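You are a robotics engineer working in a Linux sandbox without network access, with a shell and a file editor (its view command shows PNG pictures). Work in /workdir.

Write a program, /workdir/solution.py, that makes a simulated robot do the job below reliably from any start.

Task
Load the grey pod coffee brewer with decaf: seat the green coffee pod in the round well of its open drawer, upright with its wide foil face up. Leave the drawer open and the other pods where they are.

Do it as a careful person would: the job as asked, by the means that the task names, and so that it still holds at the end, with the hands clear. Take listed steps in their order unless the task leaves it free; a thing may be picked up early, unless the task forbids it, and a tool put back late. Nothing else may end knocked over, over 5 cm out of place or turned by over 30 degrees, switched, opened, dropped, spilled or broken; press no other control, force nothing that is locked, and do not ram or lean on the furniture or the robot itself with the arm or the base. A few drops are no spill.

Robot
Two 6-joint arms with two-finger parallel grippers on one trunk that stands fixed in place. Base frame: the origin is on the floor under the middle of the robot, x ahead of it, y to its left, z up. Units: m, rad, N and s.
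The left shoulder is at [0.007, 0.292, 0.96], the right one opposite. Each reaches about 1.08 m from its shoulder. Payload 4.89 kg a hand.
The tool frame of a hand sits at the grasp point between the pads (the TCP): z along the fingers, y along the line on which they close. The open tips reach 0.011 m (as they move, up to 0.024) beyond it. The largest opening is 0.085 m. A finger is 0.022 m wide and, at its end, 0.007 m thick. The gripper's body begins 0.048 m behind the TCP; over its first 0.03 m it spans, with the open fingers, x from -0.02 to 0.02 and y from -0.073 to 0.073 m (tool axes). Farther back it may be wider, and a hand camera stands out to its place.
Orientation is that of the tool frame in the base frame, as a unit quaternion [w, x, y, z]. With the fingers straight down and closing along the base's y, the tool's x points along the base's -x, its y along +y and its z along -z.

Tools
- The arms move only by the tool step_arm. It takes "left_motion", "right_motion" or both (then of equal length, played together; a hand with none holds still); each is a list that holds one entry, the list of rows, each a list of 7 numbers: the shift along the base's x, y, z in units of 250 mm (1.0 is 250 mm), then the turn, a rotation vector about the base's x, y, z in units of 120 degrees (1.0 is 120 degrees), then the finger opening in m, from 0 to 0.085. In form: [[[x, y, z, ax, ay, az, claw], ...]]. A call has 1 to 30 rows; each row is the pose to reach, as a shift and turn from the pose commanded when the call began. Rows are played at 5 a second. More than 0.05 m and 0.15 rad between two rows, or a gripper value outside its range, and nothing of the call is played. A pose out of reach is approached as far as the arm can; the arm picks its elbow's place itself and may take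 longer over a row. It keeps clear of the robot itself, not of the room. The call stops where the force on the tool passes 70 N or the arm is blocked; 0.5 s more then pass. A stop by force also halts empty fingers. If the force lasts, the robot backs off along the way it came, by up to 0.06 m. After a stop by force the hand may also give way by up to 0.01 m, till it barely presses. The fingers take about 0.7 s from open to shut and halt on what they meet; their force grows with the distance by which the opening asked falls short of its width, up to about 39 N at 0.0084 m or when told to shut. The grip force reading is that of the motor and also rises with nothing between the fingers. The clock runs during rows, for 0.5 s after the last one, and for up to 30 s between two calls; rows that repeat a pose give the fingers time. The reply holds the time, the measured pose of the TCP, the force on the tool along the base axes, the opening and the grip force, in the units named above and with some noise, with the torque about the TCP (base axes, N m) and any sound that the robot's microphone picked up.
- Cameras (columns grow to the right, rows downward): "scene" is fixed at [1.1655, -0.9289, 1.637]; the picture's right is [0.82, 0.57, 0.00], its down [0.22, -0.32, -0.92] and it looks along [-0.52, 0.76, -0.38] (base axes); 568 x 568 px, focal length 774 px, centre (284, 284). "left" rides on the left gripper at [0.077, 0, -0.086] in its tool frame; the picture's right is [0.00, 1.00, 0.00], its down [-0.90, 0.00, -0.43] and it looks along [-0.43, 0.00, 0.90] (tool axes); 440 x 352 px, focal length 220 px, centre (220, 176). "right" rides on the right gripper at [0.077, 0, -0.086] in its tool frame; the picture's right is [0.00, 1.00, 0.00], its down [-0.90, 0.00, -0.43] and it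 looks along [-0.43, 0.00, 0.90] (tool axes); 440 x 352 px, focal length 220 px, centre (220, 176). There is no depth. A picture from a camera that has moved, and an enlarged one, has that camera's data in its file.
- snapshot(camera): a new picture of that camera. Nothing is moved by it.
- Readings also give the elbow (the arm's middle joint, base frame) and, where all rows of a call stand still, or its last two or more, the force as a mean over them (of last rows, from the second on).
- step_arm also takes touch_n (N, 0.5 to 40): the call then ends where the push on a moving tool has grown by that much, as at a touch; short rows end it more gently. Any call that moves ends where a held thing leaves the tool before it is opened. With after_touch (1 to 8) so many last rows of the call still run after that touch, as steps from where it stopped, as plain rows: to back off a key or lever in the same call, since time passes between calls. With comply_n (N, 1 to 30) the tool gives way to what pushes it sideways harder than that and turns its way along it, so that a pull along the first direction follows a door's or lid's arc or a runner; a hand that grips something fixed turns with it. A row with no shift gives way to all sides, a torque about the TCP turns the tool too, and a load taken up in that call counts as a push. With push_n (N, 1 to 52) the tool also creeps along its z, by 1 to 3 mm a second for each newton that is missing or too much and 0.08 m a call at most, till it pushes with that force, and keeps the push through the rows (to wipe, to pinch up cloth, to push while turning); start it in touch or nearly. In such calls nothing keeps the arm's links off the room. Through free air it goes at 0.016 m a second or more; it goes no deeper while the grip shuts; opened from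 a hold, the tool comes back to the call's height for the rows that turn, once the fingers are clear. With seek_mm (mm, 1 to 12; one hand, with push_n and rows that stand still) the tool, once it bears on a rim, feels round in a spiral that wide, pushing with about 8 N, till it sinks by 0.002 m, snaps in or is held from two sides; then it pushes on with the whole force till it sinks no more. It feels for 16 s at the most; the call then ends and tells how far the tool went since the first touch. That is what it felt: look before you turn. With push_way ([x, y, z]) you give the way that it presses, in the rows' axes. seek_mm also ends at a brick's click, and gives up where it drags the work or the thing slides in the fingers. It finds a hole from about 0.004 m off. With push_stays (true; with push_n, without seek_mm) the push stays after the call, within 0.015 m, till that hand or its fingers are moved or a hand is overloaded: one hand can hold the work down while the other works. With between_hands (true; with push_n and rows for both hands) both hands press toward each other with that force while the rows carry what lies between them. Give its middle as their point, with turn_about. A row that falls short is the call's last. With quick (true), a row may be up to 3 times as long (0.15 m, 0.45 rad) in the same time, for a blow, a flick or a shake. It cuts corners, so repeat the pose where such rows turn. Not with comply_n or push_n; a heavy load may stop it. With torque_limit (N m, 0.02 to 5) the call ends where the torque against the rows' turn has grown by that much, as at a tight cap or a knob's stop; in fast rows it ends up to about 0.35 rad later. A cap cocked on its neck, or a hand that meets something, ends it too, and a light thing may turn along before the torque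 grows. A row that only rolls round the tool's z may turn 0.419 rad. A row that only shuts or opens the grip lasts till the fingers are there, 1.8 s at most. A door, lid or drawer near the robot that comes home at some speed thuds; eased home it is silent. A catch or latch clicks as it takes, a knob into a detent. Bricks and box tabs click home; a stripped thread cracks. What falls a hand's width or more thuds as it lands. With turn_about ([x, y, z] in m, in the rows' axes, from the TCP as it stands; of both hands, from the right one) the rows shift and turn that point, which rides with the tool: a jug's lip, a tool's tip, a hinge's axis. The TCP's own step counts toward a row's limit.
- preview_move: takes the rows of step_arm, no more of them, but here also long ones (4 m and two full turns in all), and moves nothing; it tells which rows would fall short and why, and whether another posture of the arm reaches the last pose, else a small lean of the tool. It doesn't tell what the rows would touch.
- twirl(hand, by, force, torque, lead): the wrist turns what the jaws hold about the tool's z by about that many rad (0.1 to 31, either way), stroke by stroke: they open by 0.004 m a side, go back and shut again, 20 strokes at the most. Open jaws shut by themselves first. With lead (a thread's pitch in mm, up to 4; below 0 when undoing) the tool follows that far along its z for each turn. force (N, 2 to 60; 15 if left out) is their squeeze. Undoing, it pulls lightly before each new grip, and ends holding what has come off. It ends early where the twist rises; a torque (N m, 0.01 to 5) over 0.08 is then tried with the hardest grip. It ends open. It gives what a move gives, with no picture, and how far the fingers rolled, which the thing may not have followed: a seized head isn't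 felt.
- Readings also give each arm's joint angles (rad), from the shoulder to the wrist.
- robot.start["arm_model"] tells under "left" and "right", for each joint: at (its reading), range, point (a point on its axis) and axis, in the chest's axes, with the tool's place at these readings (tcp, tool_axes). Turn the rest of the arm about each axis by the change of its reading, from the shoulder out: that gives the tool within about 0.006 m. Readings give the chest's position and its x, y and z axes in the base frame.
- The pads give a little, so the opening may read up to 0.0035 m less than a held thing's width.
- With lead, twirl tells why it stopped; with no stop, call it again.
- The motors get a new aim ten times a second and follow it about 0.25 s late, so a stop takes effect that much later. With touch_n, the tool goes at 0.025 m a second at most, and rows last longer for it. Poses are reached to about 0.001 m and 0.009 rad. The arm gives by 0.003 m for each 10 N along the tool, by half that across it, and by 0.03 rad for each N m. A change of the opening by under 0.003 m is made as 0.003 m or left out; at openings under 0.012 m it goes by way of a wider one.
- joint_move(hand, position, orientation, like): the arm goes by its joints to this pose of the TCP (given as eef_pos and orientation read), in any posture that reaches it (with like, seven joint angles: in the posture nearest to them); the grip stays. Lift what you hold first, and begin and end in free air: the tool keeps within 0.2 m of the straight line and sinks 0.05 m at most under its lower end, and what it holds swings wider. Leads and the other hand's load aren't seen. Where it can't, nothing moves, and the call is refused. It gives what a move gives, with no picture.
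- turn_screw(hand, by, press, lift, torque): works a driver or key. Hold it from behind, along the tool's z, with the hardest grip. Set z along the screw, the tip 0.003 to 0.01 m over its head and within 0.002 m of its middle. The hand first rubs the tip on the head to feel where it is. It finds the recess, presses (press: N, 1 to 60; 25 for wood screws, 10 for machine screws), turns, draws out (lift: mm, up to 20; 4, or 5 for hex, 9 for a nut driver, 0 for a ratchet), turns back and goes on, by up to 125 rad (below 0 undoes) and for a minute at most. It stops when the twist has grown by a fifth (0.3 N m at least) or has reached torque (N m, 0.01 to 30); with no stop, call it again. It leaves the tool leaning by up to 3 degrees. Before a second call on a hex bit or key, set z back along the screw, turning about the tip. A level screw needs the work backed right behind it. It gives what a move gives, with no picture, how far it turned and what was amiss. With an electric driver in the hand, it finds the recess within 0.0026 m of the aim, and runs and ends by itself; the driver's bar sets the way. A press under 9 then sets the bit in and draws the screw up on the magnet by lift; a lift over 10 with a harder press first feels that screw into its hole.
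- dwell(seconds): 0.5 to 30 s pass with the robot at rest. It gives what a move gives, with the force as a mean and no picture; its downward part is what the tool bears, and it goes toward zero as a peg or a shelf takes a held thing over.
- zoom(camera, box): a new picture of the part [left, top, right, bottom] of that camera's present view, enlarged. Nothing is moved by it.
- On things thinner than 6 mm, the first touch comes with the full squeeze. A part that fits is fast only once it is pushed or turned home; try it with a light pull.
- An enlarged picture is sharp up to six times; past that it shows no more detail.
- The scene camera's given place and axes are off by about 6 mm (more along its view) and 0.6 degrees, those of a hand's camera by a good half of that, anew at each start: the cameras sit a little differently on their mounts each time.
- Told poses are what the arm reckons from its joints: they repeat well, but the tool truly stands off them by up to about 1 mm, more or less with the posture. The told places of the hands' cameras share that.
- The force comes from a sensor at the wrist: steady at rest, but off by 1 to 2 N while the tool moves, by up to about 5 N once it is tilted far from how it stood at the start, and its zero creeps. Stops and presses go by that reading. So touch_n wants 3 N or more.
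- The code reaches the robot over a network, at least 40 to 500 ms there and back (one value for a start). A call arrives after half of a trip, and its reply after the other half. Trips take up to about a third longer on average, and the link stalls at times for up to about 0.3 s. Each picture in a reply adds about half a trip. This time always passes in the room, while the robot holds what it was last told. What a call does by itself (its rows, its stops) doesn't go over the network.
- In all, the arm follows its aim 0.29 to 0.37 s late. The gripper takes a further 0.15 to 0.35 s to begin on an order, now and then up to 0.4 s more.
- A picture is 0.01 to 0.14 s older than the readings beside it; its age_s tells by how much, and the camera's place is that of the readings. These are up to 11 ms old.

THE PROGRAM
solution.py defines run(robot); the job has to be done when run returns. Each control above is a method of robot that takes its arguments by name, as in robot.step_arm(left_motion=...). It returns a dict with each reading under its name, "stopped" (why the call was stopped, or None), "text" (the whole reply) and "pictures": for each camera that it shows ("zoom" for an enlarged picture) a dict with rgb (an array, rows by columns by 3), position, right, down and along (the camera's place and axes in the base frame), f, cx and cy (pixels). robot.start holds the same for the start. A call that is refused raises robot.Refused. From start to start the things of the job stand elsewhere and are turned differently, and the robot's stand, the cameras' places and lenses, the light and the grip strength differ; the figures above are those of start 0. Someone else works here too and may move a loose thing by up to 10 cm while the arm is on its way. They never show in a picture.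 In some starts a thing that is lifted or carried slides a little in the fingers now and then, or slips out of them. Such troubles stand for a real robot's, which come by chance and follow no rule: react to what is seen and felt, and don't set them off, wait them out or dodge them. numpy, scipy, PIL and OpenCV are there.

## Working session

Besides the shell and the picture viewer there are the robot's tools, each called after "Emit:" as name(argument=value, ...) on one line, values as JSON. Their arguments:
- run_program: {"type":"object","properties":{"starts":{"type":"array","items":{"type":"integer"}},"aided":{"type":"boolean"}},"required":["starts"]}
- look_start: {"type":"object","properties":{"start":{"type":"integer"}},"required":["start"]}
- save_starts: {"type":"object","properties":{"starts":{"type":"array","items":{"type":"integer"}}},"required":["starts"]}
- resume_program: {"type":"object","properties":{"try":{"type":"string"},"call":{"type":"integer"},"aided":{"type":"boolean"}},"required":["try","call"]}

Start 0 reads:
t: 0.0
left_eef_pos: [0.357, 0.1525, 1.3719]
left_orientation: [0.0, 0.0, 1.0, 0.0]
left_force: [0.0, 0.0, 0.0]
left_wrist_torque: [0.0, 0.0, 0.0]
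left_width: 0.0852
left_grip_force: 0.0
left_joint angles: [0.391, -0.094, 0.0, 1.035, 0.941, 1.571, 0.391]
left_elbow: [0.0198, 0.4291, 1.383]
right_eef_pos: [0.3448, -0.1776, 1.4201]
right_orientation: [0.0, 0.0, 1.0, 0.0]
right_force: [0.0, 0.0, 0.0]
right_wrist_torque: [0.0, 0.0, 0.0]
right_width: 0.0852
right_grip_force: 0.1
right_joint angles: [0.337, -0.065, 0.0, 0.846, 0.782, 1.571, 0.337]
right_elbow: [0.0319, -0.4221, 1.384]
chest position: [-0.0, 0.0001, 0.96]
chest axes: [[1.0, 0.0002, 0.0], [-0.0002, 1.0, 0.0], [0.0, 0.0, 1.0]]
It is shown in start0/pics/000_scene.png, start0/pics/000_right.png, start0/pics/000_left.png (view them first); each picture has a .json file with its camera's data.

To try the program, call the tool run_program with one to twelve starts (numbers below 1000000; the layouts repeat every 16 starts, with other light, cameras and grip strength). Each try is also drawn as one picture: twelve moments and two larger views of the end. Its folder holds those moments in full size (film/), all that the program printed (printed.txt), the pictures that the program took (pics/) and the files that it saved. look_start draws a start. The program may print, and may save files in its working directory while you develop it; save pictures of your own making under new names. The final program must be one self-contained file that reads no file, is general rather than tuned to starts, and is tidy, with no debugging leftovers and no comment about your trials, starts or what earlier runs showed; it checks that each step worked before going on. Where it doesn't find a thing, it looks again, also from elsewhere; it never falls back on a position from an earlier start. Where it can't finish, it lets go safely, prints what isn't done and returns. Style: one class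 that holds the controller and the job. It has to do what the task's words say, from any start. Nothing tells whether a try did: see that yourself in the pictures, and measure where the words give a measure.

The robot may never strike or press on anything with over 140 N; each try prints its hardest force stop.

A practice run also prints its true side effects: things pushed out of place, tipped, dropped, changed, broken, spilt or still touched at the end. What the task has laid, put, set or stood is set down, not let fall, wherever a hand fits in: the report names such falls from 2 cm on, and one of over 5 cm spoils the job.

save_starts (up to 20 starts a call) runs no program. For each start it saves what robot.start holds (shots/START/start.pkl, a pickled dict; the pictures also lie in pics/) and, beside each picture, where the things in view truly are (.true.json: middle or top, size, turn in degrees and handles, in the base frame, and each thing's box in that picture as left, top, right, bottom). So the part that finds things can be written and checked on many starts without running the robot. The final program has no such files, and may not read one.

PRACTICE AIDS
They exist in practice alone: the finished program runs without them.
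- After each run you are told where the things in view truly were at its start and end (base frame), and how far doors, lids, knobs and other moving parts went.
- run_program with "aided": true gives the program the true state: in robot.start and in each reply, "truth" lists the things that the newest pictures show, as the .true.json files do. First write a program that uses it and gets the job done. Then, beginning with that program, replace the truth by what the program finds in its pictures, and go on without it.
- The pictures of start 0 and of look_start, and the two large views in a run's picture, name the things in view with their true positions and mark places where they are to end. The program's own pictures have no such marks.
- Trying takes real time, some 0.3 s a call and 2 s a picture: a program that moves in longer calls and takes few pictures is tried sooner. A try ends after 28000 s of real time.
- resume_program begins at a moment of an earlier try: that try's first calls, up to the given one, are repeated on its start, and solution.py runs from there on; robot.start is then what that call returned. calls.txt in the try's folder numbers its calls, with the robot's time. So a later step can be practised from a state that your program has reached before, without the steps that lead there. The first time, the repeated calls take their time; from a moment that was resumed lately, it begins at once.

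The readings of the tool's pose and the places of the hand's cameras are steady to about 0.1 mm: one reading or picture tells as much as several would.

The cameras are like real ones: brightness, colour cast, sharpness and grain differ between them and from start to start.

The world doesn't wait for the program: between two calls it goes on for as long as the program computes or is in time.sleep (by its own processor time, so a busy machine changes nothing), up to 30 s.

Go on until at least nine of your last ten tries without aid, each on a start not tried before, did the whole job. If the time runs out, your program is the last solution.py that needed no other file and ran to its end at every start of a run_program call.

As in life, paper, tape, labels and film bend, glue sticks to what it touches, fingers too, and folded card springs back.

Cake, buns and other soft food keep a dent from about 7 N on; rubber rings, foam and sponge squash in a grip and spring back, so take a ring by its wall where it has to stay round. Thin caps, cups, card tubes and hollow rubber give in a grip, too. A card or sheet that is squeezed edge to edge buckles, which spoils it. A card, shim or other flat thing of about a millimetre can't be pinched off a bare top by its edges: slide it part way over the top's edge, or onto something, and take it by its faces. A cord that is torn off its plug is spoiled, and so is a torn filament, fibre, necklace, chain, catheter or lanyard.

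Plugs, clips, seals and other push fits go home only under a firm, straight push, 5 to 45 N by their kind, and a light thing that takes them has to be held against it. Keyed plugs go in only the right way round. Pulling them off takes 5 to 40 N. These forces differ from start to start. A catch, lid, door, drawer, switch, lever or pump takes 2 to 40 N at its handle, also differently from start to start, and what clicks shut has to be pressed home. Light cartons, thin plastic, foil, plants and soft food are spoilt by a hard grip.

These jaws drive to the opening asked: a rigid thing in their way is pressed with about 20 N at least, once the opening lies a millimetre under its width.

```bash
cd /workdir; ls -laR . | head -50; cat start0/pics/*.json; nproc; free -g; python3 -V
```

```text
.:
total 16
drwxr-xr-x  4 agent agent 4096 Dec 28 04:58 .
drwxr-xr-x 22 root  root  4096 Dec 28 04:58 ..
drwxr-xr-x  2 agent agent 4096 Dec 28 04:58 pics
drwxr-xr-x  3 agent agent 4096 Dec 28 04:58 start0

./pics:
total 8
drwxr-xr-x 2 agent agent 4096 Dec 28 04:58 .
drwxr-xr-x 4 agent agent 4096 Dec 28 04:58 ..

./start0:
total 12
drwxr-xr-x 3 agent agent 4096 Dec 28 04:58 .
drwxr-xr-x 4 agent agent 4096 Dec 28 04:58 ..
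drwxr-xr-x 2 agent agent 4096 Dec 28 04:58 pics

./start0/pics:
total 1056
drwxr-xr-x 2 agent agent   4096 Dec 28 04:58 .
drwxr-xr-x 3 agent agent   4096 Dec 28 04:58 ..
-rw-r--r-- 1 agent agent    196 Jan  1  1970 000_left.json
-rw-r--r-- 1 agent agent 269185 Jan  1  1970 000_left.png
-rw-r--r-- 1 agent agent    192 Jan  1  1970 000_right.json
-rw-r--r-- 1 agent agent 229289 Jan  1  1970 000_right.png
-rw-r--r-- 1 agent agent    196 Jan  1  1970 000_scene.json
-rw-r--r-- 1 agent agent 557841 Jan  1  1970 000_scene.png
{"position": [0.2786, 0.1531, 1.4583], "right": [-0.0013, 1.0, -0.0003], "down": [0.9032, 0.0013, 0.4293], "along": [0.4293, 0.0002, -0.9032], "f": 219.7, "cx": 220.0, "cy": 176.0, "age_s": 0.016}{"position": [0.2673, -0.1774, 1.5055], "right": [-0.0011, 1.0, -0.0002], "down": [0.9028, 0.001, 0.43], "along": [0.43, 0.0003, -0.9028], "f": 219.7, "cx": 220.0, "cy": 176.0, "age_s": 0.029}{"position": [1.1655, -0.9289, 1.637], "right": [0.8241, 0.5665, 0.0], "down": [0.2176, -0.3166, -0.9233], "along": [-0.523, 0.7608, -0.3841], "f": 774.4, "cx": 284.0, "cy": 284.0, "age_s": 0.107}2
               total        used        free      shared  buff/cache   available
Mem:               3           0           3           0           0           3
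Swap:              0           0           0
Python 3.13.15
```

View /workdir/start0/pics/000_scene.png

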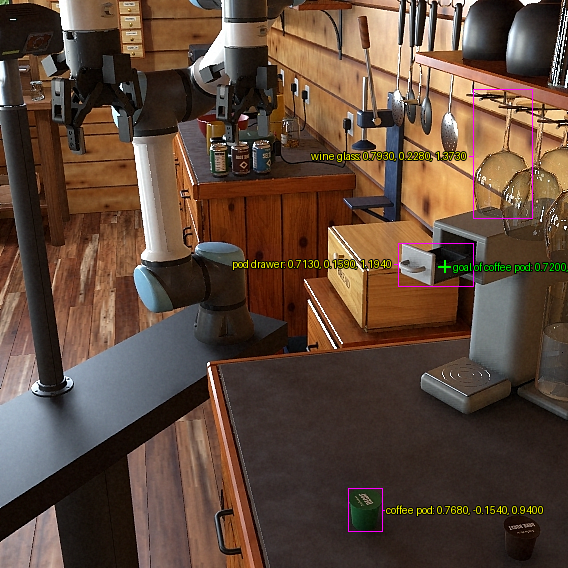

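View /workdir/start0/pics/000_right.png

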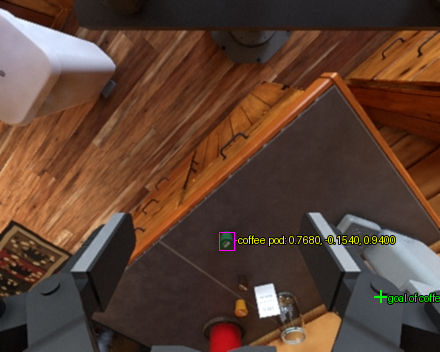

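View /workdir/start0/pics/000_left.png

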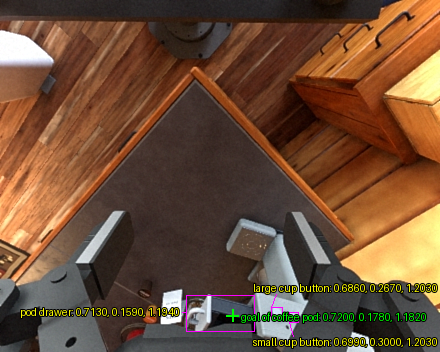

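Emit:
save_starts(starts=[0,1,2,3,4,5,6,7,8,9,10,11,12,13,14,15])

```text
shots/0: start.pkl, pics/000_scene.true.json, pics/000_right.true.json, pics/000_left.true.json
shots/1: start.pkl, pics/000_scene.true.json, pics/000_right.true.json, pics/000_left.true.json
shots/2: start.pkl, pics/000_scene.true.json, pics/000_right.true.json, pics/000_left.true.json
shots/3: start.pkl, pics/000_scene.true.json, pics/000_right.true.json, pics/000_left.true.json
shots/4: start.pkl, pics/000_scene.true.json, pics/000_right.true.json, pics/000_left.true.json
shots/5: start.pkl, pics/000_scene.true.json, pics/000_right.true.json, pics/000_left.true.json
shots/6: start.pkl, pics/000_scene.true.json, pics/000_right.true.json, pics/000_left.true.json
shots/7: start.pkl, pics/000_scene.true.json, pics/000_right.true.json, pics/000_left.true.json
shots/8: start.pkl, pics/000_scene.true.json, pics/000_right.true.json, pics/000_left.true.json
shots/9: start.pkl, pics/000_scene.true.json, pics/000_right.true.json, pics/000_left.true.json
shots/10: start.pkl, pics/000_scene.true.json, pics/000_right.true.json, pics/000_left.true.json
shots/11: start.pkl, pics/000_scene.true.json, pics/000_right.true.json, pics/000_left.true.json
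shots/12: start.pkl, pics/000_scene.true.json, pics/000_right.true.json, pics/000_left.true.json
shots/13: start.pkl, pics/000_scene.true.json, pics/000_right.true.json, pics/000_left.true.json
shots/14: start.pkl, pics/000_scene.true.json, pics/000_right.true.json, pics/000_left.true.json
shots/15: start.pkl, pics/000_scene.true.json, pics/000_right.true.json, pics/000_left.true.json
```

```bash
cd /workdir; ls -R shots/0 pics; for f in shots/0/pics/*.true.json; do echo $f; cat $f; echo; done; python3 -c "
import pickle
d=pickle.load(open('shots/0/start.pkl','rb'))
for k,v in d.items():
    if k=='pictures':
        for c,p in v.items(): print(c,{a:(b.shape if hasattr(b,'shape') and a=='rgb' else b) for a,b in p.items()})
    else: print(k,repr(v))
"; pip list 2>/dev/null
```

```text
pics:

shots/0:
pics
start.pkl

shots/0/pics:
000_left.json
000_left.png
000_left.true.json
000_right.json
000_right.png
000_right.true.json
000_scene.json
000_scene.png
000_scene.true.json
shots/0/pics/000_left.true.json
{"time_s": 0.0, "things": [{"name": "coffee pod", "centre": [0.768, -0.154, 0.94], "size": [0.045, 0.045, 0.041], "yaw": 147.0, "tilt": 0, "foot_top_z": [0.92, 0.961]}, {"name": "pod seat", "top": [0.72, 0.178, 1.182], "size": [0.056, 0.056], "yaw": -21.0}, {"name": "large cup button", "centre": [0.686, 0.267, 1.203], "handles": [[0.684, 0.268, 1.203]], "moves": "slides", "axis": [0.93, -0.36, 0.0], "now": -0.0, "shut_open": [0.0, 0.004], "box": [271, 307, 282, 319]}, {"name": "pod drawer", "centre": [0.713, 0.159, 1.194], "handles": [[0.692, 0.105, 1.203]], "moves": "slides", "axis": [-0.36, -0.93, 0.0], "now": 0.085, "shut_open": [0.0, 0.085], "box": [186, 295, 254, 331]}, {"name": "small cup button", "centre": [0.699, 0.3, 1.203], "handles": [[0.696, 0.301, 1.203]], "moves":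 "slides", "axis": [0.93, -0.36, 0.0], "now": -0.0, "shut_open": [0.0, 0.004], "box": [289, 312, 298, 322]}, {"name": "wine glass", "centre": [0.793, 0.228, 1.373], "size": [0.088, 0.084, 0.185], "yaw": -135.0, "tilt": 180, "foot_top_z": [1.281, 1.466]}]}
shots/0/pics/000_right.true.json
{"time_s": 0.0, "things": [{"name": "coffee pod", "centre": [0.768, -0.154, 0.94], "size": [0.045, 0.045, 0.041], "yaw": 147.0, "tilt": 0, "foot_top_z": [0.92, 0.961], "box": [219, 232, 234, 250]}, {"name": "pod seat", "top": [0.72, 0.178, 1.182], "size": [0.056, 0.056], "yaw": -21.0}, {"name": "large cup button", "centre": [0.686, 0.267, 1.203], "handles": [[0.684, 0.268, 1.203]], "moves": "slides", "axis": [0.93, -0.36, 0.0], "now": -0.0, "shut_open": [0.0, 0.004]}, {"name": "pod drawer", "centre": [0.713, 0.159, 1.194], "handles": [[0.692, 0.105, 1.203]], "moves": "slides", "axis": [-0.36, -0.93, 0.0], "now": 0.085, "shut_open": [0.0, 0.085]}, {"name": "small cup button", "centre": [0.699, 0.3, 1.203], "handles": [[0.696, 0.301, 1.203]], "moves": "slides", "axis": [0.93, -0.36, 0.0], "now": -0.0, "shut_open": [0.0, 0.004]}, {"name": "wine glass", "centre": [0.793, 0.228, 1.373], "size": [0.088, 0.084, 0.185], "yaw": -135.0, "tilt": 180, "foot_top_z": [1.281, 1.466]}]}
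shots/0/pics/000_scene.true.json
{"time_s": 0.0, "things": [{"name": "coffee pod", "centre": [0.768, -0.154, 0.94], "size": [0.045, 0.045, 0.041], "yaw": 147.0, "tilt": 0, "foot_top_z": [0.92, 0.961], "box": [348, 488, 382, 531]}, {"name": "pod seat", "top": [0.72, 0.178, 1.182], "size": [0.056, 0.056], "yaw": -21.0}, {"name": "large cup button", "centre": [0.686, 0.267, 1.203], "handles": [[0.684, 0.268, 1.203]], "moves": "slides", "axis": [0.93, -0.36, 0.0], "now": -0.0, "shut_open": [0.0, 0.004]}, {"name": "pod drawer", "centre": [0.713, 0.159, 1.194], "handles": [[0.692, 0.105, 1.203]], "moves": "slides", "axis": [-0.36, -0.93, 0.0], "now": 0.085, "shut_open": [0.0, 0.085], "box": [398, 243, 473, 286]}, {"name": "small cup button", "centre": [0.699, 0.3, 1.203], "handles": [[0.696, 0.301, 1.203]], "moves": "slides", "axis": [0.93, -0.36, 0.0], "now": -0.0, "shut_open": [0.0, 0.004]}, {"name": "wine glass", "centre": [0.793, 0.228, 1.373], "size": [0.088, 0.084, 0.185], "yaw": -135.0, "tilt": 180, "foot_top_z": [1.281, 1.466], "box": [473, 89, 532, 218]}]}
stopped None
text 't: 0.0\nleft_eef_pos: [0.357, 0.1525, 1.3719]\nleft_orientation: [0.0, 0.0, 1.0, 0.0]\nleft_force: [0.0, 0.0, 0.0]\nleft_wrist_torque: [0.0, 0.0, 0.0]\nleft_width: 0.0852\nleft_grip_force: 0.0\nleft_joint angles: [0.391, -0.094, 0.0, 1.035, 0.941, 1.571, 0.391]\nleft_elbow: [0.0198, 0.4291, 1.383]\nright_eef_pos: [0.3448, -0.1776, 1.4201]\nright_orientation: [0.0, 0.0, 1.0, 0.0]\nright_force: [0.0, 0.0, 0.0]\nright_wrist_torque: [0.0, 0.0, 0.0]\nright_width: 0.0852\nright_grip_force: 0.1\nright_joint angles: [0.337, -0.065, 0.0, 0.846, 0.782, 1.571, 0.337]\nright_elbow: [0.0319, -0.4221, 1.384]\nchest position: [-0.0, 0.0001, 0.96]\nchest axes: [[1.0, 0.0002, 0.0], [-0.0002, 1.0, 0.0], [0.0, 0.0,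 1.0]]'
t 0.0
left_eef_pos [0.357, 0.1525, 1.3719]
left_orientation [0.0, 0.0, 1.0, 0.0]
left_force [0.0, 0.0, 0.0]
left_wrist_torque [0.0, 0.0, 0.0]
left_width 0.0852
left_grip_force 0.0
left_joint angles [0.391, -0.094, 0.0, 1.035, 0.941, 1.571, 0.391]
left_elbow [0.0198, 0.4291, 1.383]
right_eef_pos [0.3448, -0.1776, 1.4201]
right_orientation [0.0, 0.0, 1.0, 0.0]
right_force [0.0, 0.0, 0.0]
right_wrist_torque [0.0, 0.0, 0.0]
right_width 0.0852
right_grip_force 0.1
right_joint angles [0.337, -0.065, 0.0, 0.846, 0.782, 1.571, 0.337]
right_elbow [0.0319, -0.4221, 1.384]
chest position [-0.0, 0.0001, 0.96]
chest axes [[1.0, 0.0002, 0.0], [-0.0002, 1.0, 0.0], [0.0, 0.0, 1.0]]
scene {'position': array([ 1.1655, -0.9289,  1.637 ]), 'right': array([0.8241, 0.5665, 0.    ]), 'down': array([ 0.2176, -0.3166, -0.9233]), 'along': array([-0.523 ,  0.7608, -0.3841]), 'f': 774.4, 'cx': 284.0, 'cy': 284.0, 'age_s': 0.107, 'rgb': (568, 568, 3)}
right {'position': array([ 0.2673, -0.1774,  1.5055]), 'right': array([-1.1e-03,  1.0e+00, -2.0e-04]), 'down': array([0.9028, 0.001 , 0.43  ]), 'along': array([ 4.300e-01,  3.000e-04, -9.028e-01]), 'f': 219.7, 'cx': 220.0, 'cy': 176.0, 'age_s': 0.029, 'rgb': (352, 440, 3)}
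left {'position': array([0.2786, 0.1531, 1.4583]), 'right': array([-1.3e-03,  1.0e+00, -3.0e-04]), 'down': array([0.9032, 0.0013, 0.4293]), 'along': array([ 4.293e-01,  2.000e-04, -9.032e-01]), 'f': 219.7, 'cx': 220.0, 'cy': 176.0, 'age_s': 0.016, 'rgb': (352, 440, 3)}
arm_model {'left': {'at': [0.39183, -0.09407, 0.0, 1.03515, 0.94038, 1.5708, 0.39165], 'range': [[-2.96706, 2.96706], [-1.65806, 1.95477], [0.0, 0.0], [0.03491, 2.86234], [-1.15192, 4.76475], [-2.96706, 2.96706], [-3.05433, 3.05433]], 'point': [[0.06, 0.42, 0.0], [0.0073, 0.2925, 0.0], [0.0073, 0.2925, 0.0], [0.0205, 0.4288, 0.4231], [0.3133, 0.3078, 0.6539], [0.2648, 0.1904, 0.6539], [0.3571, 0.1523, 0.5539]], 'axis': [[0.0, 0.0, -1.0], [0.3818, 0.9242, 0.0], [0.0, 0.0, 0.0], [0.3818, 0.9242, 0.0], [-0.3818, -0.9242, 0.0], [0.9242, -0.3818, -0.0008], [0.0007, -0.0004, 1.0]], 'slides': [False, False, False, False, False, False, False], 'tcp': [0.357, 0.1523, 0.4118], 'tool_axes': [[-1.0, 0.0001, 0.0007], [0.0001, 1.0, 0.0004], [-0.0007, 0.0004, -1.0]]}, 'right': {'at': [0.33755, -0.06458, 0.0, 0.84666, 0.78243, 1.57027, 0.33755], 'range': [[-2.96706, 2.96706], [-1.65806, 1.95477], [0.0, 0.0], [0.03491, 2.86234], [-1.15192, 4.76475], [-2.96706, 2.96706], [-3.05433, 3.05433]], 'point': [[0.06, -0.42, 0.0], [0.0143, -0.2898, 0.0], [0.0143, -0.2898, 0.0], [0.0318, -0.4225, 0.4241], [0.2925, -0.331, 0.7022], [0.2505, -0.2111, 0.7022], [0.3448, -0.1779, 0.6022]], 'axis': [[0.0, 0.0, 1.0], [-0.3312, 0.9435, 0.0], [0.0, 0.0, 0.0], [-0.3312, 0.9435, 0.0], [0.3312, -0.9435, 0.0], [-0.9435, -0.3312, -0.0003], [0.0001, 0.0005, -1.0]], 'slides': [False, False, False, False, False, False, False], 'tcp': [0.3448, -0.1779, 0.4602], 'tool_axes': [[-1.0, -0.0001, -0.0001], [-0.0001, 1.0, 0.0005], [0.0001, 0.0005, -1.0]]}}
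```

```bash
cd /workdir; python3 -c "
import numpy, scipy, cv2, PIL; print(numpy.__version__, scipy.__version__, cv2.__version__, PIL.__version__)"
cat > summ.py <<'E'
import json,pickle,sys,glob,os
import numpy as np
for s in sorted(int(x) for x in os.listdir('shots')):
    d=pickle.load(open(f'shots/{s}/start.pkl','rb'))
    print('==',s,'L',d['left_eef_pos'],'R',d['right_eef_pos'],'chest',d['chest position'],'scene',d['pictures']['scene']['position'],d['pictures']['scene']['along'],d['pictures']['scene']['f'],d['pictures']['left']['f'])
    T={}
    for c in ['scene','left','right']:
        for t in json.load(open(f'shots/{s}/pics/000_{c}.true.json'))['things']:
            e=T.setdefault(t['name'],dict(t,seen=[]))
            if 'box' in t: e['seen'].append(c)
    for n,t in T.items():
        if 'button' in n: continue
        print('   ',n,{k:v for k,v in t.items() if k not in('name','box','moves','shut_open')})
E
python3 summ.py
python3 -c "
from PIL import Image
for k in range(4):
    im=Image.new('RGB',(568*2,568*2))
    for i in range(4):
        im.paste(Image.open(f'shots/{k*4+i}/pics/000_scene.png'),((i%2)*568,(i//2)*568))
    im.save(f'pics/scene_{k}.png')
"
```

```text
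2.3.5 1.16.1 4.12.0 12.3.0
== 0 L [0.357, 0.1525, 1.3719] R [0.3448, -0.1776, 1.4201] chest [-0.0, 0.0001, 0.96] scene [ 1.1655 -0.9289  1.637 ] [-0.523   0.7608 -0.3841] 774.4 219.7
    coffee pod {'centre': [0.768, -0.154, 0.94], 'size': [0.045, 0.045, 0.041], 'yaw': 147.0, 'tilt': 0, 'foot_top_z': [0.92, 0.961], 'seen': ['scene', 'right']}
    pod seat {'top': [0.72, 0.178, 1.182], 'size': [0.056, 0.056], 'yaw': -21.0, 'seen': []}
    pod drawer {'centre': [0.713, 0.159, 1.194], 'handles': [[0.692, 0.105, 1.203]], 'axis': [-0.36, -0.93, 0.0], 'now': 0.085, 'seen': ['scene', 'left']}
    wine glass {'centre': [0.793, 0.228, 1.373], 'size': [0.088, 0.084, 0.185], 'yaw': -135.0, 'tilt': 180, 'foot_top_z': [1.281, 1.466], 'seen': ['scene']}
== 1 L [0.3809, 0.0717, 1.3717] R [0.3379, -0.1898, 1.411] chest [-0.0001, -0.0001, 0.9601] scene [0.6869 0.6438 1.5392] [-0.2743 -0.9061 -0.322 ] 780.3 219.7
    coffee pod {'centre': [0.47, -0.201, 0.94], 'size': [0.045, 0.045, 0.041], 'yaw': 60.0, 'tilt': 0, 'foot_top_z': [0.92, 0.961], 'seen': ['scene', 'left', 'right']}
    pod seat {'top': [0.635, 0.066, 1.182], 'size': [0.056, 0.056], 'yaw': -66.0, 'seen': []}
    pod drawer {'centre': [0.616, 0.058, 1.194], 'handles': [[0.564, 0.035, 1.203]], 'axis': [-0.91, -0.41, 0.0], 'now': 0.085, 'seen': ['scene', 'left']}
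    wine glass {'centre': [0.722, 0.05, 1.373], 'size': [0.088, 0.084, 0.185], 'yaw': 180.0, 'tilt': 180, 'foot_top_z': [1.281, 1.466], 'seen': ['scene', 'scene', 'scene']}
    drinking glass {'centre': [0.715, -0.24, 1.56], 'size': [0.076, 0.072, 0.12], 'yaw': 180.0, 'tilt': 180, 'foot_top_z': [1.5, 1.62], 'seen': ['scene', 'scene', 'scene']}
    stoneware mug {'centre': [0.76, -0.004, 1.546], 'size': [0.14, 0.101, 0.092], 'yaw': -30.0, 'tilt': 180, 'foot_top_z': [1.5, 1.592], 'seen': ['scene', 'scene']}
== 2 L [0.342, 0.1828, 1.4025] R [0.3682, -0.1208, 1.3724] chest [0.0001, 0.0, 0.9601] scene [-0.1385  1.0173  1.4338] [ 0.5001 -0.8521 -0.1545] 780.3 219.7
    coffee pod {'centre': [0.474, -0.077, 0.94], 'size': [0.045, 0.045, 0.041], 'yaw': 60.0, 'tilt': 0, 'foot_top_z': [0.92, 0.961], 'seen': ['scene', 'scene', 'left', 'left', 'right', 'right']}
    pod seat {'top': [0.635, 0.166, 1.182], 'size': [0.056, 0.056], 'yaw': -66.0, 'seen': []}
    pod drawer {'centre': [0.616, 0.158, 1.194], 'handles': [[0.564, 0.135, 1.203]], 'axis': [-0.91, -0.41, 0.0], 'now': 0.085, 'seen': ['scene', 'left', 'right']}
    wine glass {'centre': [0.725, -0.07, 1.373], 'size': [0.088, 0.084, 0.185], 'yaw': 180.0, 'tilt': 180, 'foot_top_z': [1.281, 1.466], 'seen': ['scene', 'scene', 'scene']}
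    drinking glass {'centre': [0.715, -0.14, 1.56], 'size': [0.076, 0.072, 0.12], 'yaw': 180.0, 'tilt': 180, 'foot_top_z': [1.5, 1.62], 'seen': ['scene', 'scene', 'scene']}
    stoneware mug {'centre': [0.76, 0.096, 1.546], 'size': [0.14, 0.101, 0.092], 'yaw': -30.0, 'tilt': 180, 'foot_top_z': [1.5, 1.592], 'seen': ['scene']}
== 3 L [0.3455, 0.1764, 1.3711] R [0.3601, -0.143, 1.3721] chest [-0.0, -0.0001, 0.96] scene [ 0.5459 -0.7233  1.4817] [-0.0573  0.9402 -0.3357] 574.9 219.7
    coffee pod {'centre': [0.674, -0.094, 0.94], 'size': [0.045, 0.045, 0.041], 'yaw': -155.0, 'tilt': 0, 'foot_top_z': [0.92, 0.961], 'seen': ['scene', 'right']}
    pod seat {'top': [0.685, 0.116, 1.182], 'size': [0.056, 0.056], 'yaw': -66.0, 'seen': []}
    pod drawer {'centre': [0.666, 0.108, 1.194], 'handles': [[0.614, 0.085, 1.203]], 'axis': [-0.91, -0.41, 0.0], 'now': 0.085, 'seen': ['scene', 'left']}
    wine glass {'centre': [0.775, -0.12, 1.373], 'size': [0.088, 0.084, 0.185], 'yaw': 180.0, 'tilt': 180, 'foot_top_z': [1.281, 1.466], 'seen': ['scene', 'scene', 'scene']}
== 4 L [0.3746, 0.1009, 1.3723] R [0.5059, -0.2419, 1.3721] chest [0.0001, 0.0001, 0.96] scene [0.6641 1.0524 1.6729] [-0.1742 -0.9265 -0.3335] 780.3 219.7
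    coffee pod {'centre': [0.372, -0.235, 0.94], 'size': [0.045, 0.045, 0.041], 'yaw': -161.0, 'tilt': 0, 'foot_top_z': [0.92, 0.961], 'seen': ['scene', 'scene', 'left', 'left', 'right', 'right']}
    pod seat {'top': [0.685, 0.116, 1.182], 'size': [0.056, 0.056], 'yaw': -66.0, 'seen': []}
    wine glass {'centre': [0.775, -0.12, 1.373], 'size': [0.088, 0.084, 0.185], 'yaw': 180.0, 'tilt': 180, 'foot_top_z': [1.281, 1.466], 'seen': ['scene', 'scene', 'scene', 'right', 'right']}
    drinking glass {'centre': [0.765, -0.19, 1.56], 'size': [0.076, 0.072, 0.12], 'yaw': 180.0, 'tilt': 180, 'foot_top_z': [1.5, 1.62], 'seen': ['scene', 'scene', 'scene', 'scene']}
    pod drawer {'centre': [0.666, 0.108, 1.194], 'handles': [[0.614, 0.085, 1.203]], 'axis': [-0.91, -0.41, 0.0], 'now': 0.085, 'seen': ['scene', 'left', 'right']}
== 5 L [0.3456, 0.1762, 1.3719] R [0.342, -0.1836, 1.3978] chest [0.0, -0.0, 0.96] scene [0.7978 1.0594 1.6274] [-0.2876 -0.9065 -0.3091] 780.3 219.7
    coffee pod {'centre': [0.396, -0.115, 0.94], 'size': [0.045, 0.045, 0.041], 'yaw': -72.0, 'tilt': 0, 'foot_top_z': [0.92, 0.961], 'seen': ['scene', 'left', 'right']}
    pod seat {'top': [0.685, 0.116, 1.182], 'size': [0.056, 0.056], 'yaw': -66.0, 'seen': []}
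    pod drawer {'centre': [0.666, 0.108, 1.194], 'handles': [[0.614, 0.085, 1.203]], 'axis': [-0.91, -0.41, 0.0], 'now': 0.085, 'seen': ['scene', 'left', 'right']}
    wine glass {'centre': [0.772, 0.1, 1.373], 'size': [0.088, 0.084, 0.185], 'yaw': 180.0, 'tilt': 180, 'foot_top_z': [1.281, 1.466], 'seen': ['scene', 'scene']}
== 6 L [0.3483, 0.1713, 1.3719] R [0.3658, -0.1298, 1.3714] chest [0.0001, -0.0, 0.9599] scene [0.5073 0.7721 1.3772] [-0.0299 -0.9923 -0.1203] 681.0 219.7
    coffee pod {'centre': [0.539, -0.146, 0.94], 'size': [0.045, 0.045, 0.041], 'yaw': -131.0, 'tilt': 0, 'foot_top_z': [0.92, 0.961], 'seen': ['scene', 'left', 'right']}
    pod seat {'top': [0.635, 0.116, 1.182], 'size': [0.056, 0.056], 'yaw': -66.0, 'seen': []}
    pod drawer {'centre': [0.616, 0.108, 1.194], 'handles': [[0.564, 0.085, 1.203]], 'axis': [-0.91, -0.41, 0.0], 'now': 0.085, 'seen': ['scene', 'left', 'right']}
    wine glass {'centre': [0.725, -0.12, 1.373], 'size': [0.088, 0.084, 0.185], 'yaw': 180.0, 'tilt': 180, 'foot_top_z': [1.281, 1.466], 'seen': ['scene', 'scene', 'scene']}
    drinking glass {'centre': [0.715, -0.19, 1.56], 'size': [0.076, 0.072, 0.12], 'yaw': 180.0, 'tilt': 180, 'foot_top_z': [1.5, 1.62], 'seen': ['scene', 'scene', 'scene']}
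== 7 L [0.37, 0.1172, 1.3721] R [0.3351, -0.1956, 1.3944] chest [-0.0001, 0.0, 0.96] scene [ 0.4892 -0.8518  1.5611] [-0.1742  0.9    -0.3996] 604.8 219.7
    coffee pod {'centre': [0.303, -0.231, 0.94], 'size': [0.045, 0.045, 0.041], 'yaw': 127.0, 'tilt': 0, 'foot_top_z': [0.92, 0.961], 'seen': ['scene', 'left', 'right']}
    pod seat {'top': [0.635, 0.116, 1.182], 'size': [0.056, 0.056], 'yaw': -66.0, 'seen': []}
    pod drawer {'centre': [0.616, 0.108, 1.194], 'handles': [[0.564, 0.085, 1.203]], 'axis': [-0.91, -0.41, 0.0], 'now': 0.085, 'seen': ['scene', 'left', 'right']}
    wine glass {'centre': [0.722, 0.1, 1.373], 'size': [0.088, 0.084, 0.185], 'yaw': 180.0, 'tilt': 180, 'foot_top_z': [1.281, 1.466], 'seen': ['scene', 'scene', 'scene']}
    stoneware mug {'centre': [0.763, 0.233, 1.546], 'size': [0.14, 0.101, 0.092], 'yaw': -80.0, 'tilt': 180, 'foot_top_z': [1.5, 1.592], 'seen': ['scene']}
== 8 L [0.345, 0.1778, 1.3722] R [0.3682, -0.1216, 1.3719] chest [-0.0, -0.0001, 0.9599] scene [ 1.0177 -0.6083  1.5391] [-0.5335  0.7252 -0.4353] 516.9 219.7
    coffee pod {'centre': [0.705, -0.187, 0.94], 'size': [0.045, 0.045, 0.041], 'yaw': 157.0, 'tilt': 0, 'foot_top_z': [0.92, 0.961], 'seen': ['scene', 'left', 'right']}
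    pod seat {'top': [0.72, 0.178, 1.182], 'size': [0.056, 0.056], 'yaw': -21.0, 'seen': []}
    pod drawer {'centre': [0.713, 0.159, 1.194], 'handles': [[0.692, 0.105, 1.203]], 'axis': [-0.36, -0.93, 0.0], 'now': 0.085, 'seen': ['scene', 'left']}
== 9 L [0.3722, 0.1089, 1.3714] R [0.3412, -0.1857, 1.3712] chest [0.0, 0.0001, 0.9599] scene [ 0.0089 -0.7768  1.3715] [ 0.3982  0.8934 -0.2078] 640.0 219.7
    coffee pod {'centre': [0.35, -0.15, 0.94], 'size': [0.045, 0.045, 0.041], 'yaw': 118.0, 'tilt': 0, 'foot_top_z': [0.92, 0.961], 'seen': ['scene', 'left', 'right']}
    pod drawer {'centre': [0.666, 0.058, 1.194], 'handles': [[0.614, 0.035, 1.203]], 'axis': [-0.91, -0.41, 0.0], 'now': 0.085, 'seen': ['scene', 'left']}
    wine glass {'centre': [0.772, 0.05, 1.373], 'size': [0.088, 0.084, 0.185], 'yaw': 180.0, 'tilt': 180, 'foot_top_z': [1.281, 1.466], 'seen': ['scene', 'scene']}
== 10 L [0.3749, 0.1021, 1.4063] R [0.3486, -0.1709, 1.372] chest [0.0001, 0.0, 0.9598] scene [-0.0024 -1.0544  1.5955] [ 0.4098  0.8522 -0.3253] 780.3 219.7
    coffee pod {'centre': [0.544, -0.238, 0.94], 'size': [0.045, 0.045, 0.041], 'yaw': -167.0, 'tilt': 0, 'foot_top_z': [0.92, 0.961], 'seen': ['scene', 'left', 'right']}
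    pod seat {'top': [0.635, 0.066, 1.182], 'size': [0.056, 0.056], 'yaw': -66.0, 'seen': []}
    pod drawer {'centre': [0.616, 0.058, 1.194], 'handles': [[0.564, 0.035, 1.203]], 'axis': [-0.91, -0.41, 0.0], 'now': 0.085, 'seen': ['scene', 'left']}
    wine glass {'centre': [0.722, 0.05, 1.373], 'size': [0.088, 0.084, 0.185], 'yaw': 180.0, 'tilt': 180, 'foot_top_z': [1.281, 1.466], 'seen': ['scene', 'scene', 'scene', 'left']}
    stoneware mug {'centre': [0.76, -0.004, 1.546], 'size': [0.14, 0.101, 0.092], 'yaw': -30.0, 'tilt': 180, 'foot_top_z': [1.5, 1.592], 'seen': ['scene', 'scene']}
    drinking glass {'centre': [0.715, -0.24, 1.56], 'size': [0.076, 0.072, 0.12], 'yaw': 180.0, 'tilt': 180, 'foot_top_z': [1.5, 1.62], 'seen': ['scene', 'scene']}
== 11 L [0.3877, 0.0082, 1.3721] R [0.3722, -0.2947, 1.3712] chest [0.0, -0.0002, 0.96] scene [-0.0101 -1.2717  1.5232] [ 0.2851  0.9148 -0.2862] 780.3 219.7
    coffee pod {'centre': [0.371, -0.438, 0.94], 'size': [0.045, 0.045, 0.041], 'yaw': -122.0, 'tilt': 0, 'foot_top_z': [0.92, 0.961], 'seen': ['scene', 'left', 'right']}
    pod drawer {'centre': [0.616, 0.108, 1.194], 'handles': [[0.564, 0.085, 1.203]], 'axis': [-0.91, -0.41, 0.0], 'now': 0.085, 'seen': ['scene', 'left', 'right']}
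    wine glass {'centre': [0.715, -0.01, 1.373], 'size': [0.088, 0.084, 0.185], 'yaw': 180.0, 'tilt': 180, 'foot_top_z': [1.281, 1.466], 'seen': ['scene', 'scene', 'scene', 'scene']}
    drinking glass {'centre': [0.715, -0.31, 1.56], 'size': [0.076, 0.072, 0.12], 'yaw': 180.0, 'tilt': 180, 'foot_top_z': [1.5, 1.62], 'seen': ['scene', 'scene', 'scene']}
    stoneware mug {'centre': [0.76, 0.046, 1.546], 'size': [0.14, 0.101, 0.092], 'yaw': -30.0, 'tilt': 180, 'foot_top_z': [1.5, 1.592], 'seen': ['scene']}
== 12 L [0.3677, 0.1261, 1.3715] R [0.3441, -0.1792, 1.3721] chest [0.0, -0.0001, 0.9601] scene [ 0.0108 -0.9728  1.5596] [ 0.4182  0.8613 -0.2884] 780.3 219.7
    coffee pod {'centre': [0.595, -0.111, 0.94], 'size': [0.045, 0.045, 0.041], 'yaw': 86.0, 'tilt': 0, 'foot_top_z': [0.92, 0.961], 'seen': ['scene', 'left', 'right']}
    pod drawer {'centre': [0.666, 0.058, 1.194], 'handles': [[0.614, 0.035, 1.203]], 'axis': [-0.91, -0.41, 0.0], 'now': 0.085, 'seen': ['scene', 'left']}
    wine glass {'centre': [0.772, 0.05, 1.373], 'size': [0.088, 0.084, 0.185], 'yaw': 180.0, 'tilt': 180, 'foot_top_z': [1.281, 1.466], 'seen': ['scene', 'scene', 'scene']}
== 13 L [0.3466, 0.1737, 1.3718] R [0.3603, -0.1437, 1.3718] chest [-0.0001, 0.0, 0.96] scene [ 0.1816 -0.6361  1.4951] [ 0.4318  0.8359 -0.3387] 599.2 219.7
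    coffee pod {'centre': [0.626, -0.122, 0.94], 'size': [0.045, 0.045, 0.041], 'yaw': -113.0, 'tilt': 0, 'foot_top_z': [0.92, 0.961], 'seen': ['scene', 'left', 'right']}
    pod drawer {'centre': [0.616, 0.108, 1.194], 'handles': [[0.564, 0.085, 1.203]], 'axis': [-0.91, -0.41, 0.0], 'now': 0.085, 'seen': ['scene', 'left', 'right']}
    wine glass {'centre': [0.725, -0.12, 1.373], 'size': [0.088, 0.084, 0.185], 'yaw': 180.0, 'tilt': 180, 'foot_top_z': [1.281, 1.466], 'seen': ['scene', 'scene', 'scene']}
    drinking glass {'centre': [0.715, -0.19, 1.56], 'size': [0.076, 0.072, 0.12], 'yaw': 180.0, 'tilt': 180, 'foot_top_z': [1.5, 1.62], 'seen': ['scene', 'scene']}
== 14 L [0.3445, 0.1776, 1.4216] R [0.3582, -0.1481, 1.3717] chest [0.0, -0.0001, 0.9599] scene [ 0.137  -0.6799  1.436 ] [ 0.3766  0.8941 -0.2424] 670.1 219.7
    coffee pod {'centre': [0.482, 0.024, 0.94], 'size': [0.045, 0.045, 0.041], 'yaw': 14.0, 'tilt': 0, 'foot_top_z': [0.92, 0.961], 'seen': ['scene', 'left', 'right']}
    pod seat {'top': [0.685, 0.066, 1.182], 'size': [0.056, 0.056], 'yaw': -66.0, 'seen': []}
    pod drawer {'centre': [0.666, 0.058, 1.194], 'handles': [[0.614, 0.035, 1.203]], 'axis': [-0.91, -0.41, 0.0], 'now': 0.085, 'seen': ['scene', 'left', 'right']}
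    wine glass {'centre': [0.765, -0.06, 1.373], 'size': [0.088, 0.084, 0.185], 'yaw': 180.0, 'tilt': 180, 'foot_top_z': [1.281, 1.466], 'seen': ['scene']}
== 15 L [0.3432, 0.1807, 1.3722] R [0.3614, -0.1417, 1.3718] chest [-0.0002, -0.0, 0.96] scene [ 0.0584 -0.7475  1.3667] [ 0.2991  0.9313 -0.2079] 631.4 219.7
    coffee pod {'centre': [0.331, -0.101, 0.94], 'size': [0.045, 0.045, 0.041], 'yaw': 141.0, 'tilt': 0, 'foot_top_z': [0.92, 0.961], 'seen': ['scene', 'left', 'right']}
    pod drawer {'centre': [0.616, 0.158, 1.194], 'handles': [[0.564, 0.135, 1.203]], 'axis': [-0.91, -0.41, 0.0], 'now': 0.085, 'seen': ['scene', 'left', 'right']}
    wine glass {'centre': [0.725, -0.07, 1.373], 'size': [0.088, 0.084, 0.185], 'yaw': 180.0, 'tilt': 180, 'foot_top_z': [1.281, 1.466], 'seen': ['scene', 'scene', 'scene']}
    drinking glass {'centre': [0.725, -0.025, 1.56], 'size': [0.076, 0.072, 0.12], 'yaw': 180.0, 'tilt': 180, 'foot_top_z': [1.5, 1.62], 'seen': ['scene']}
```

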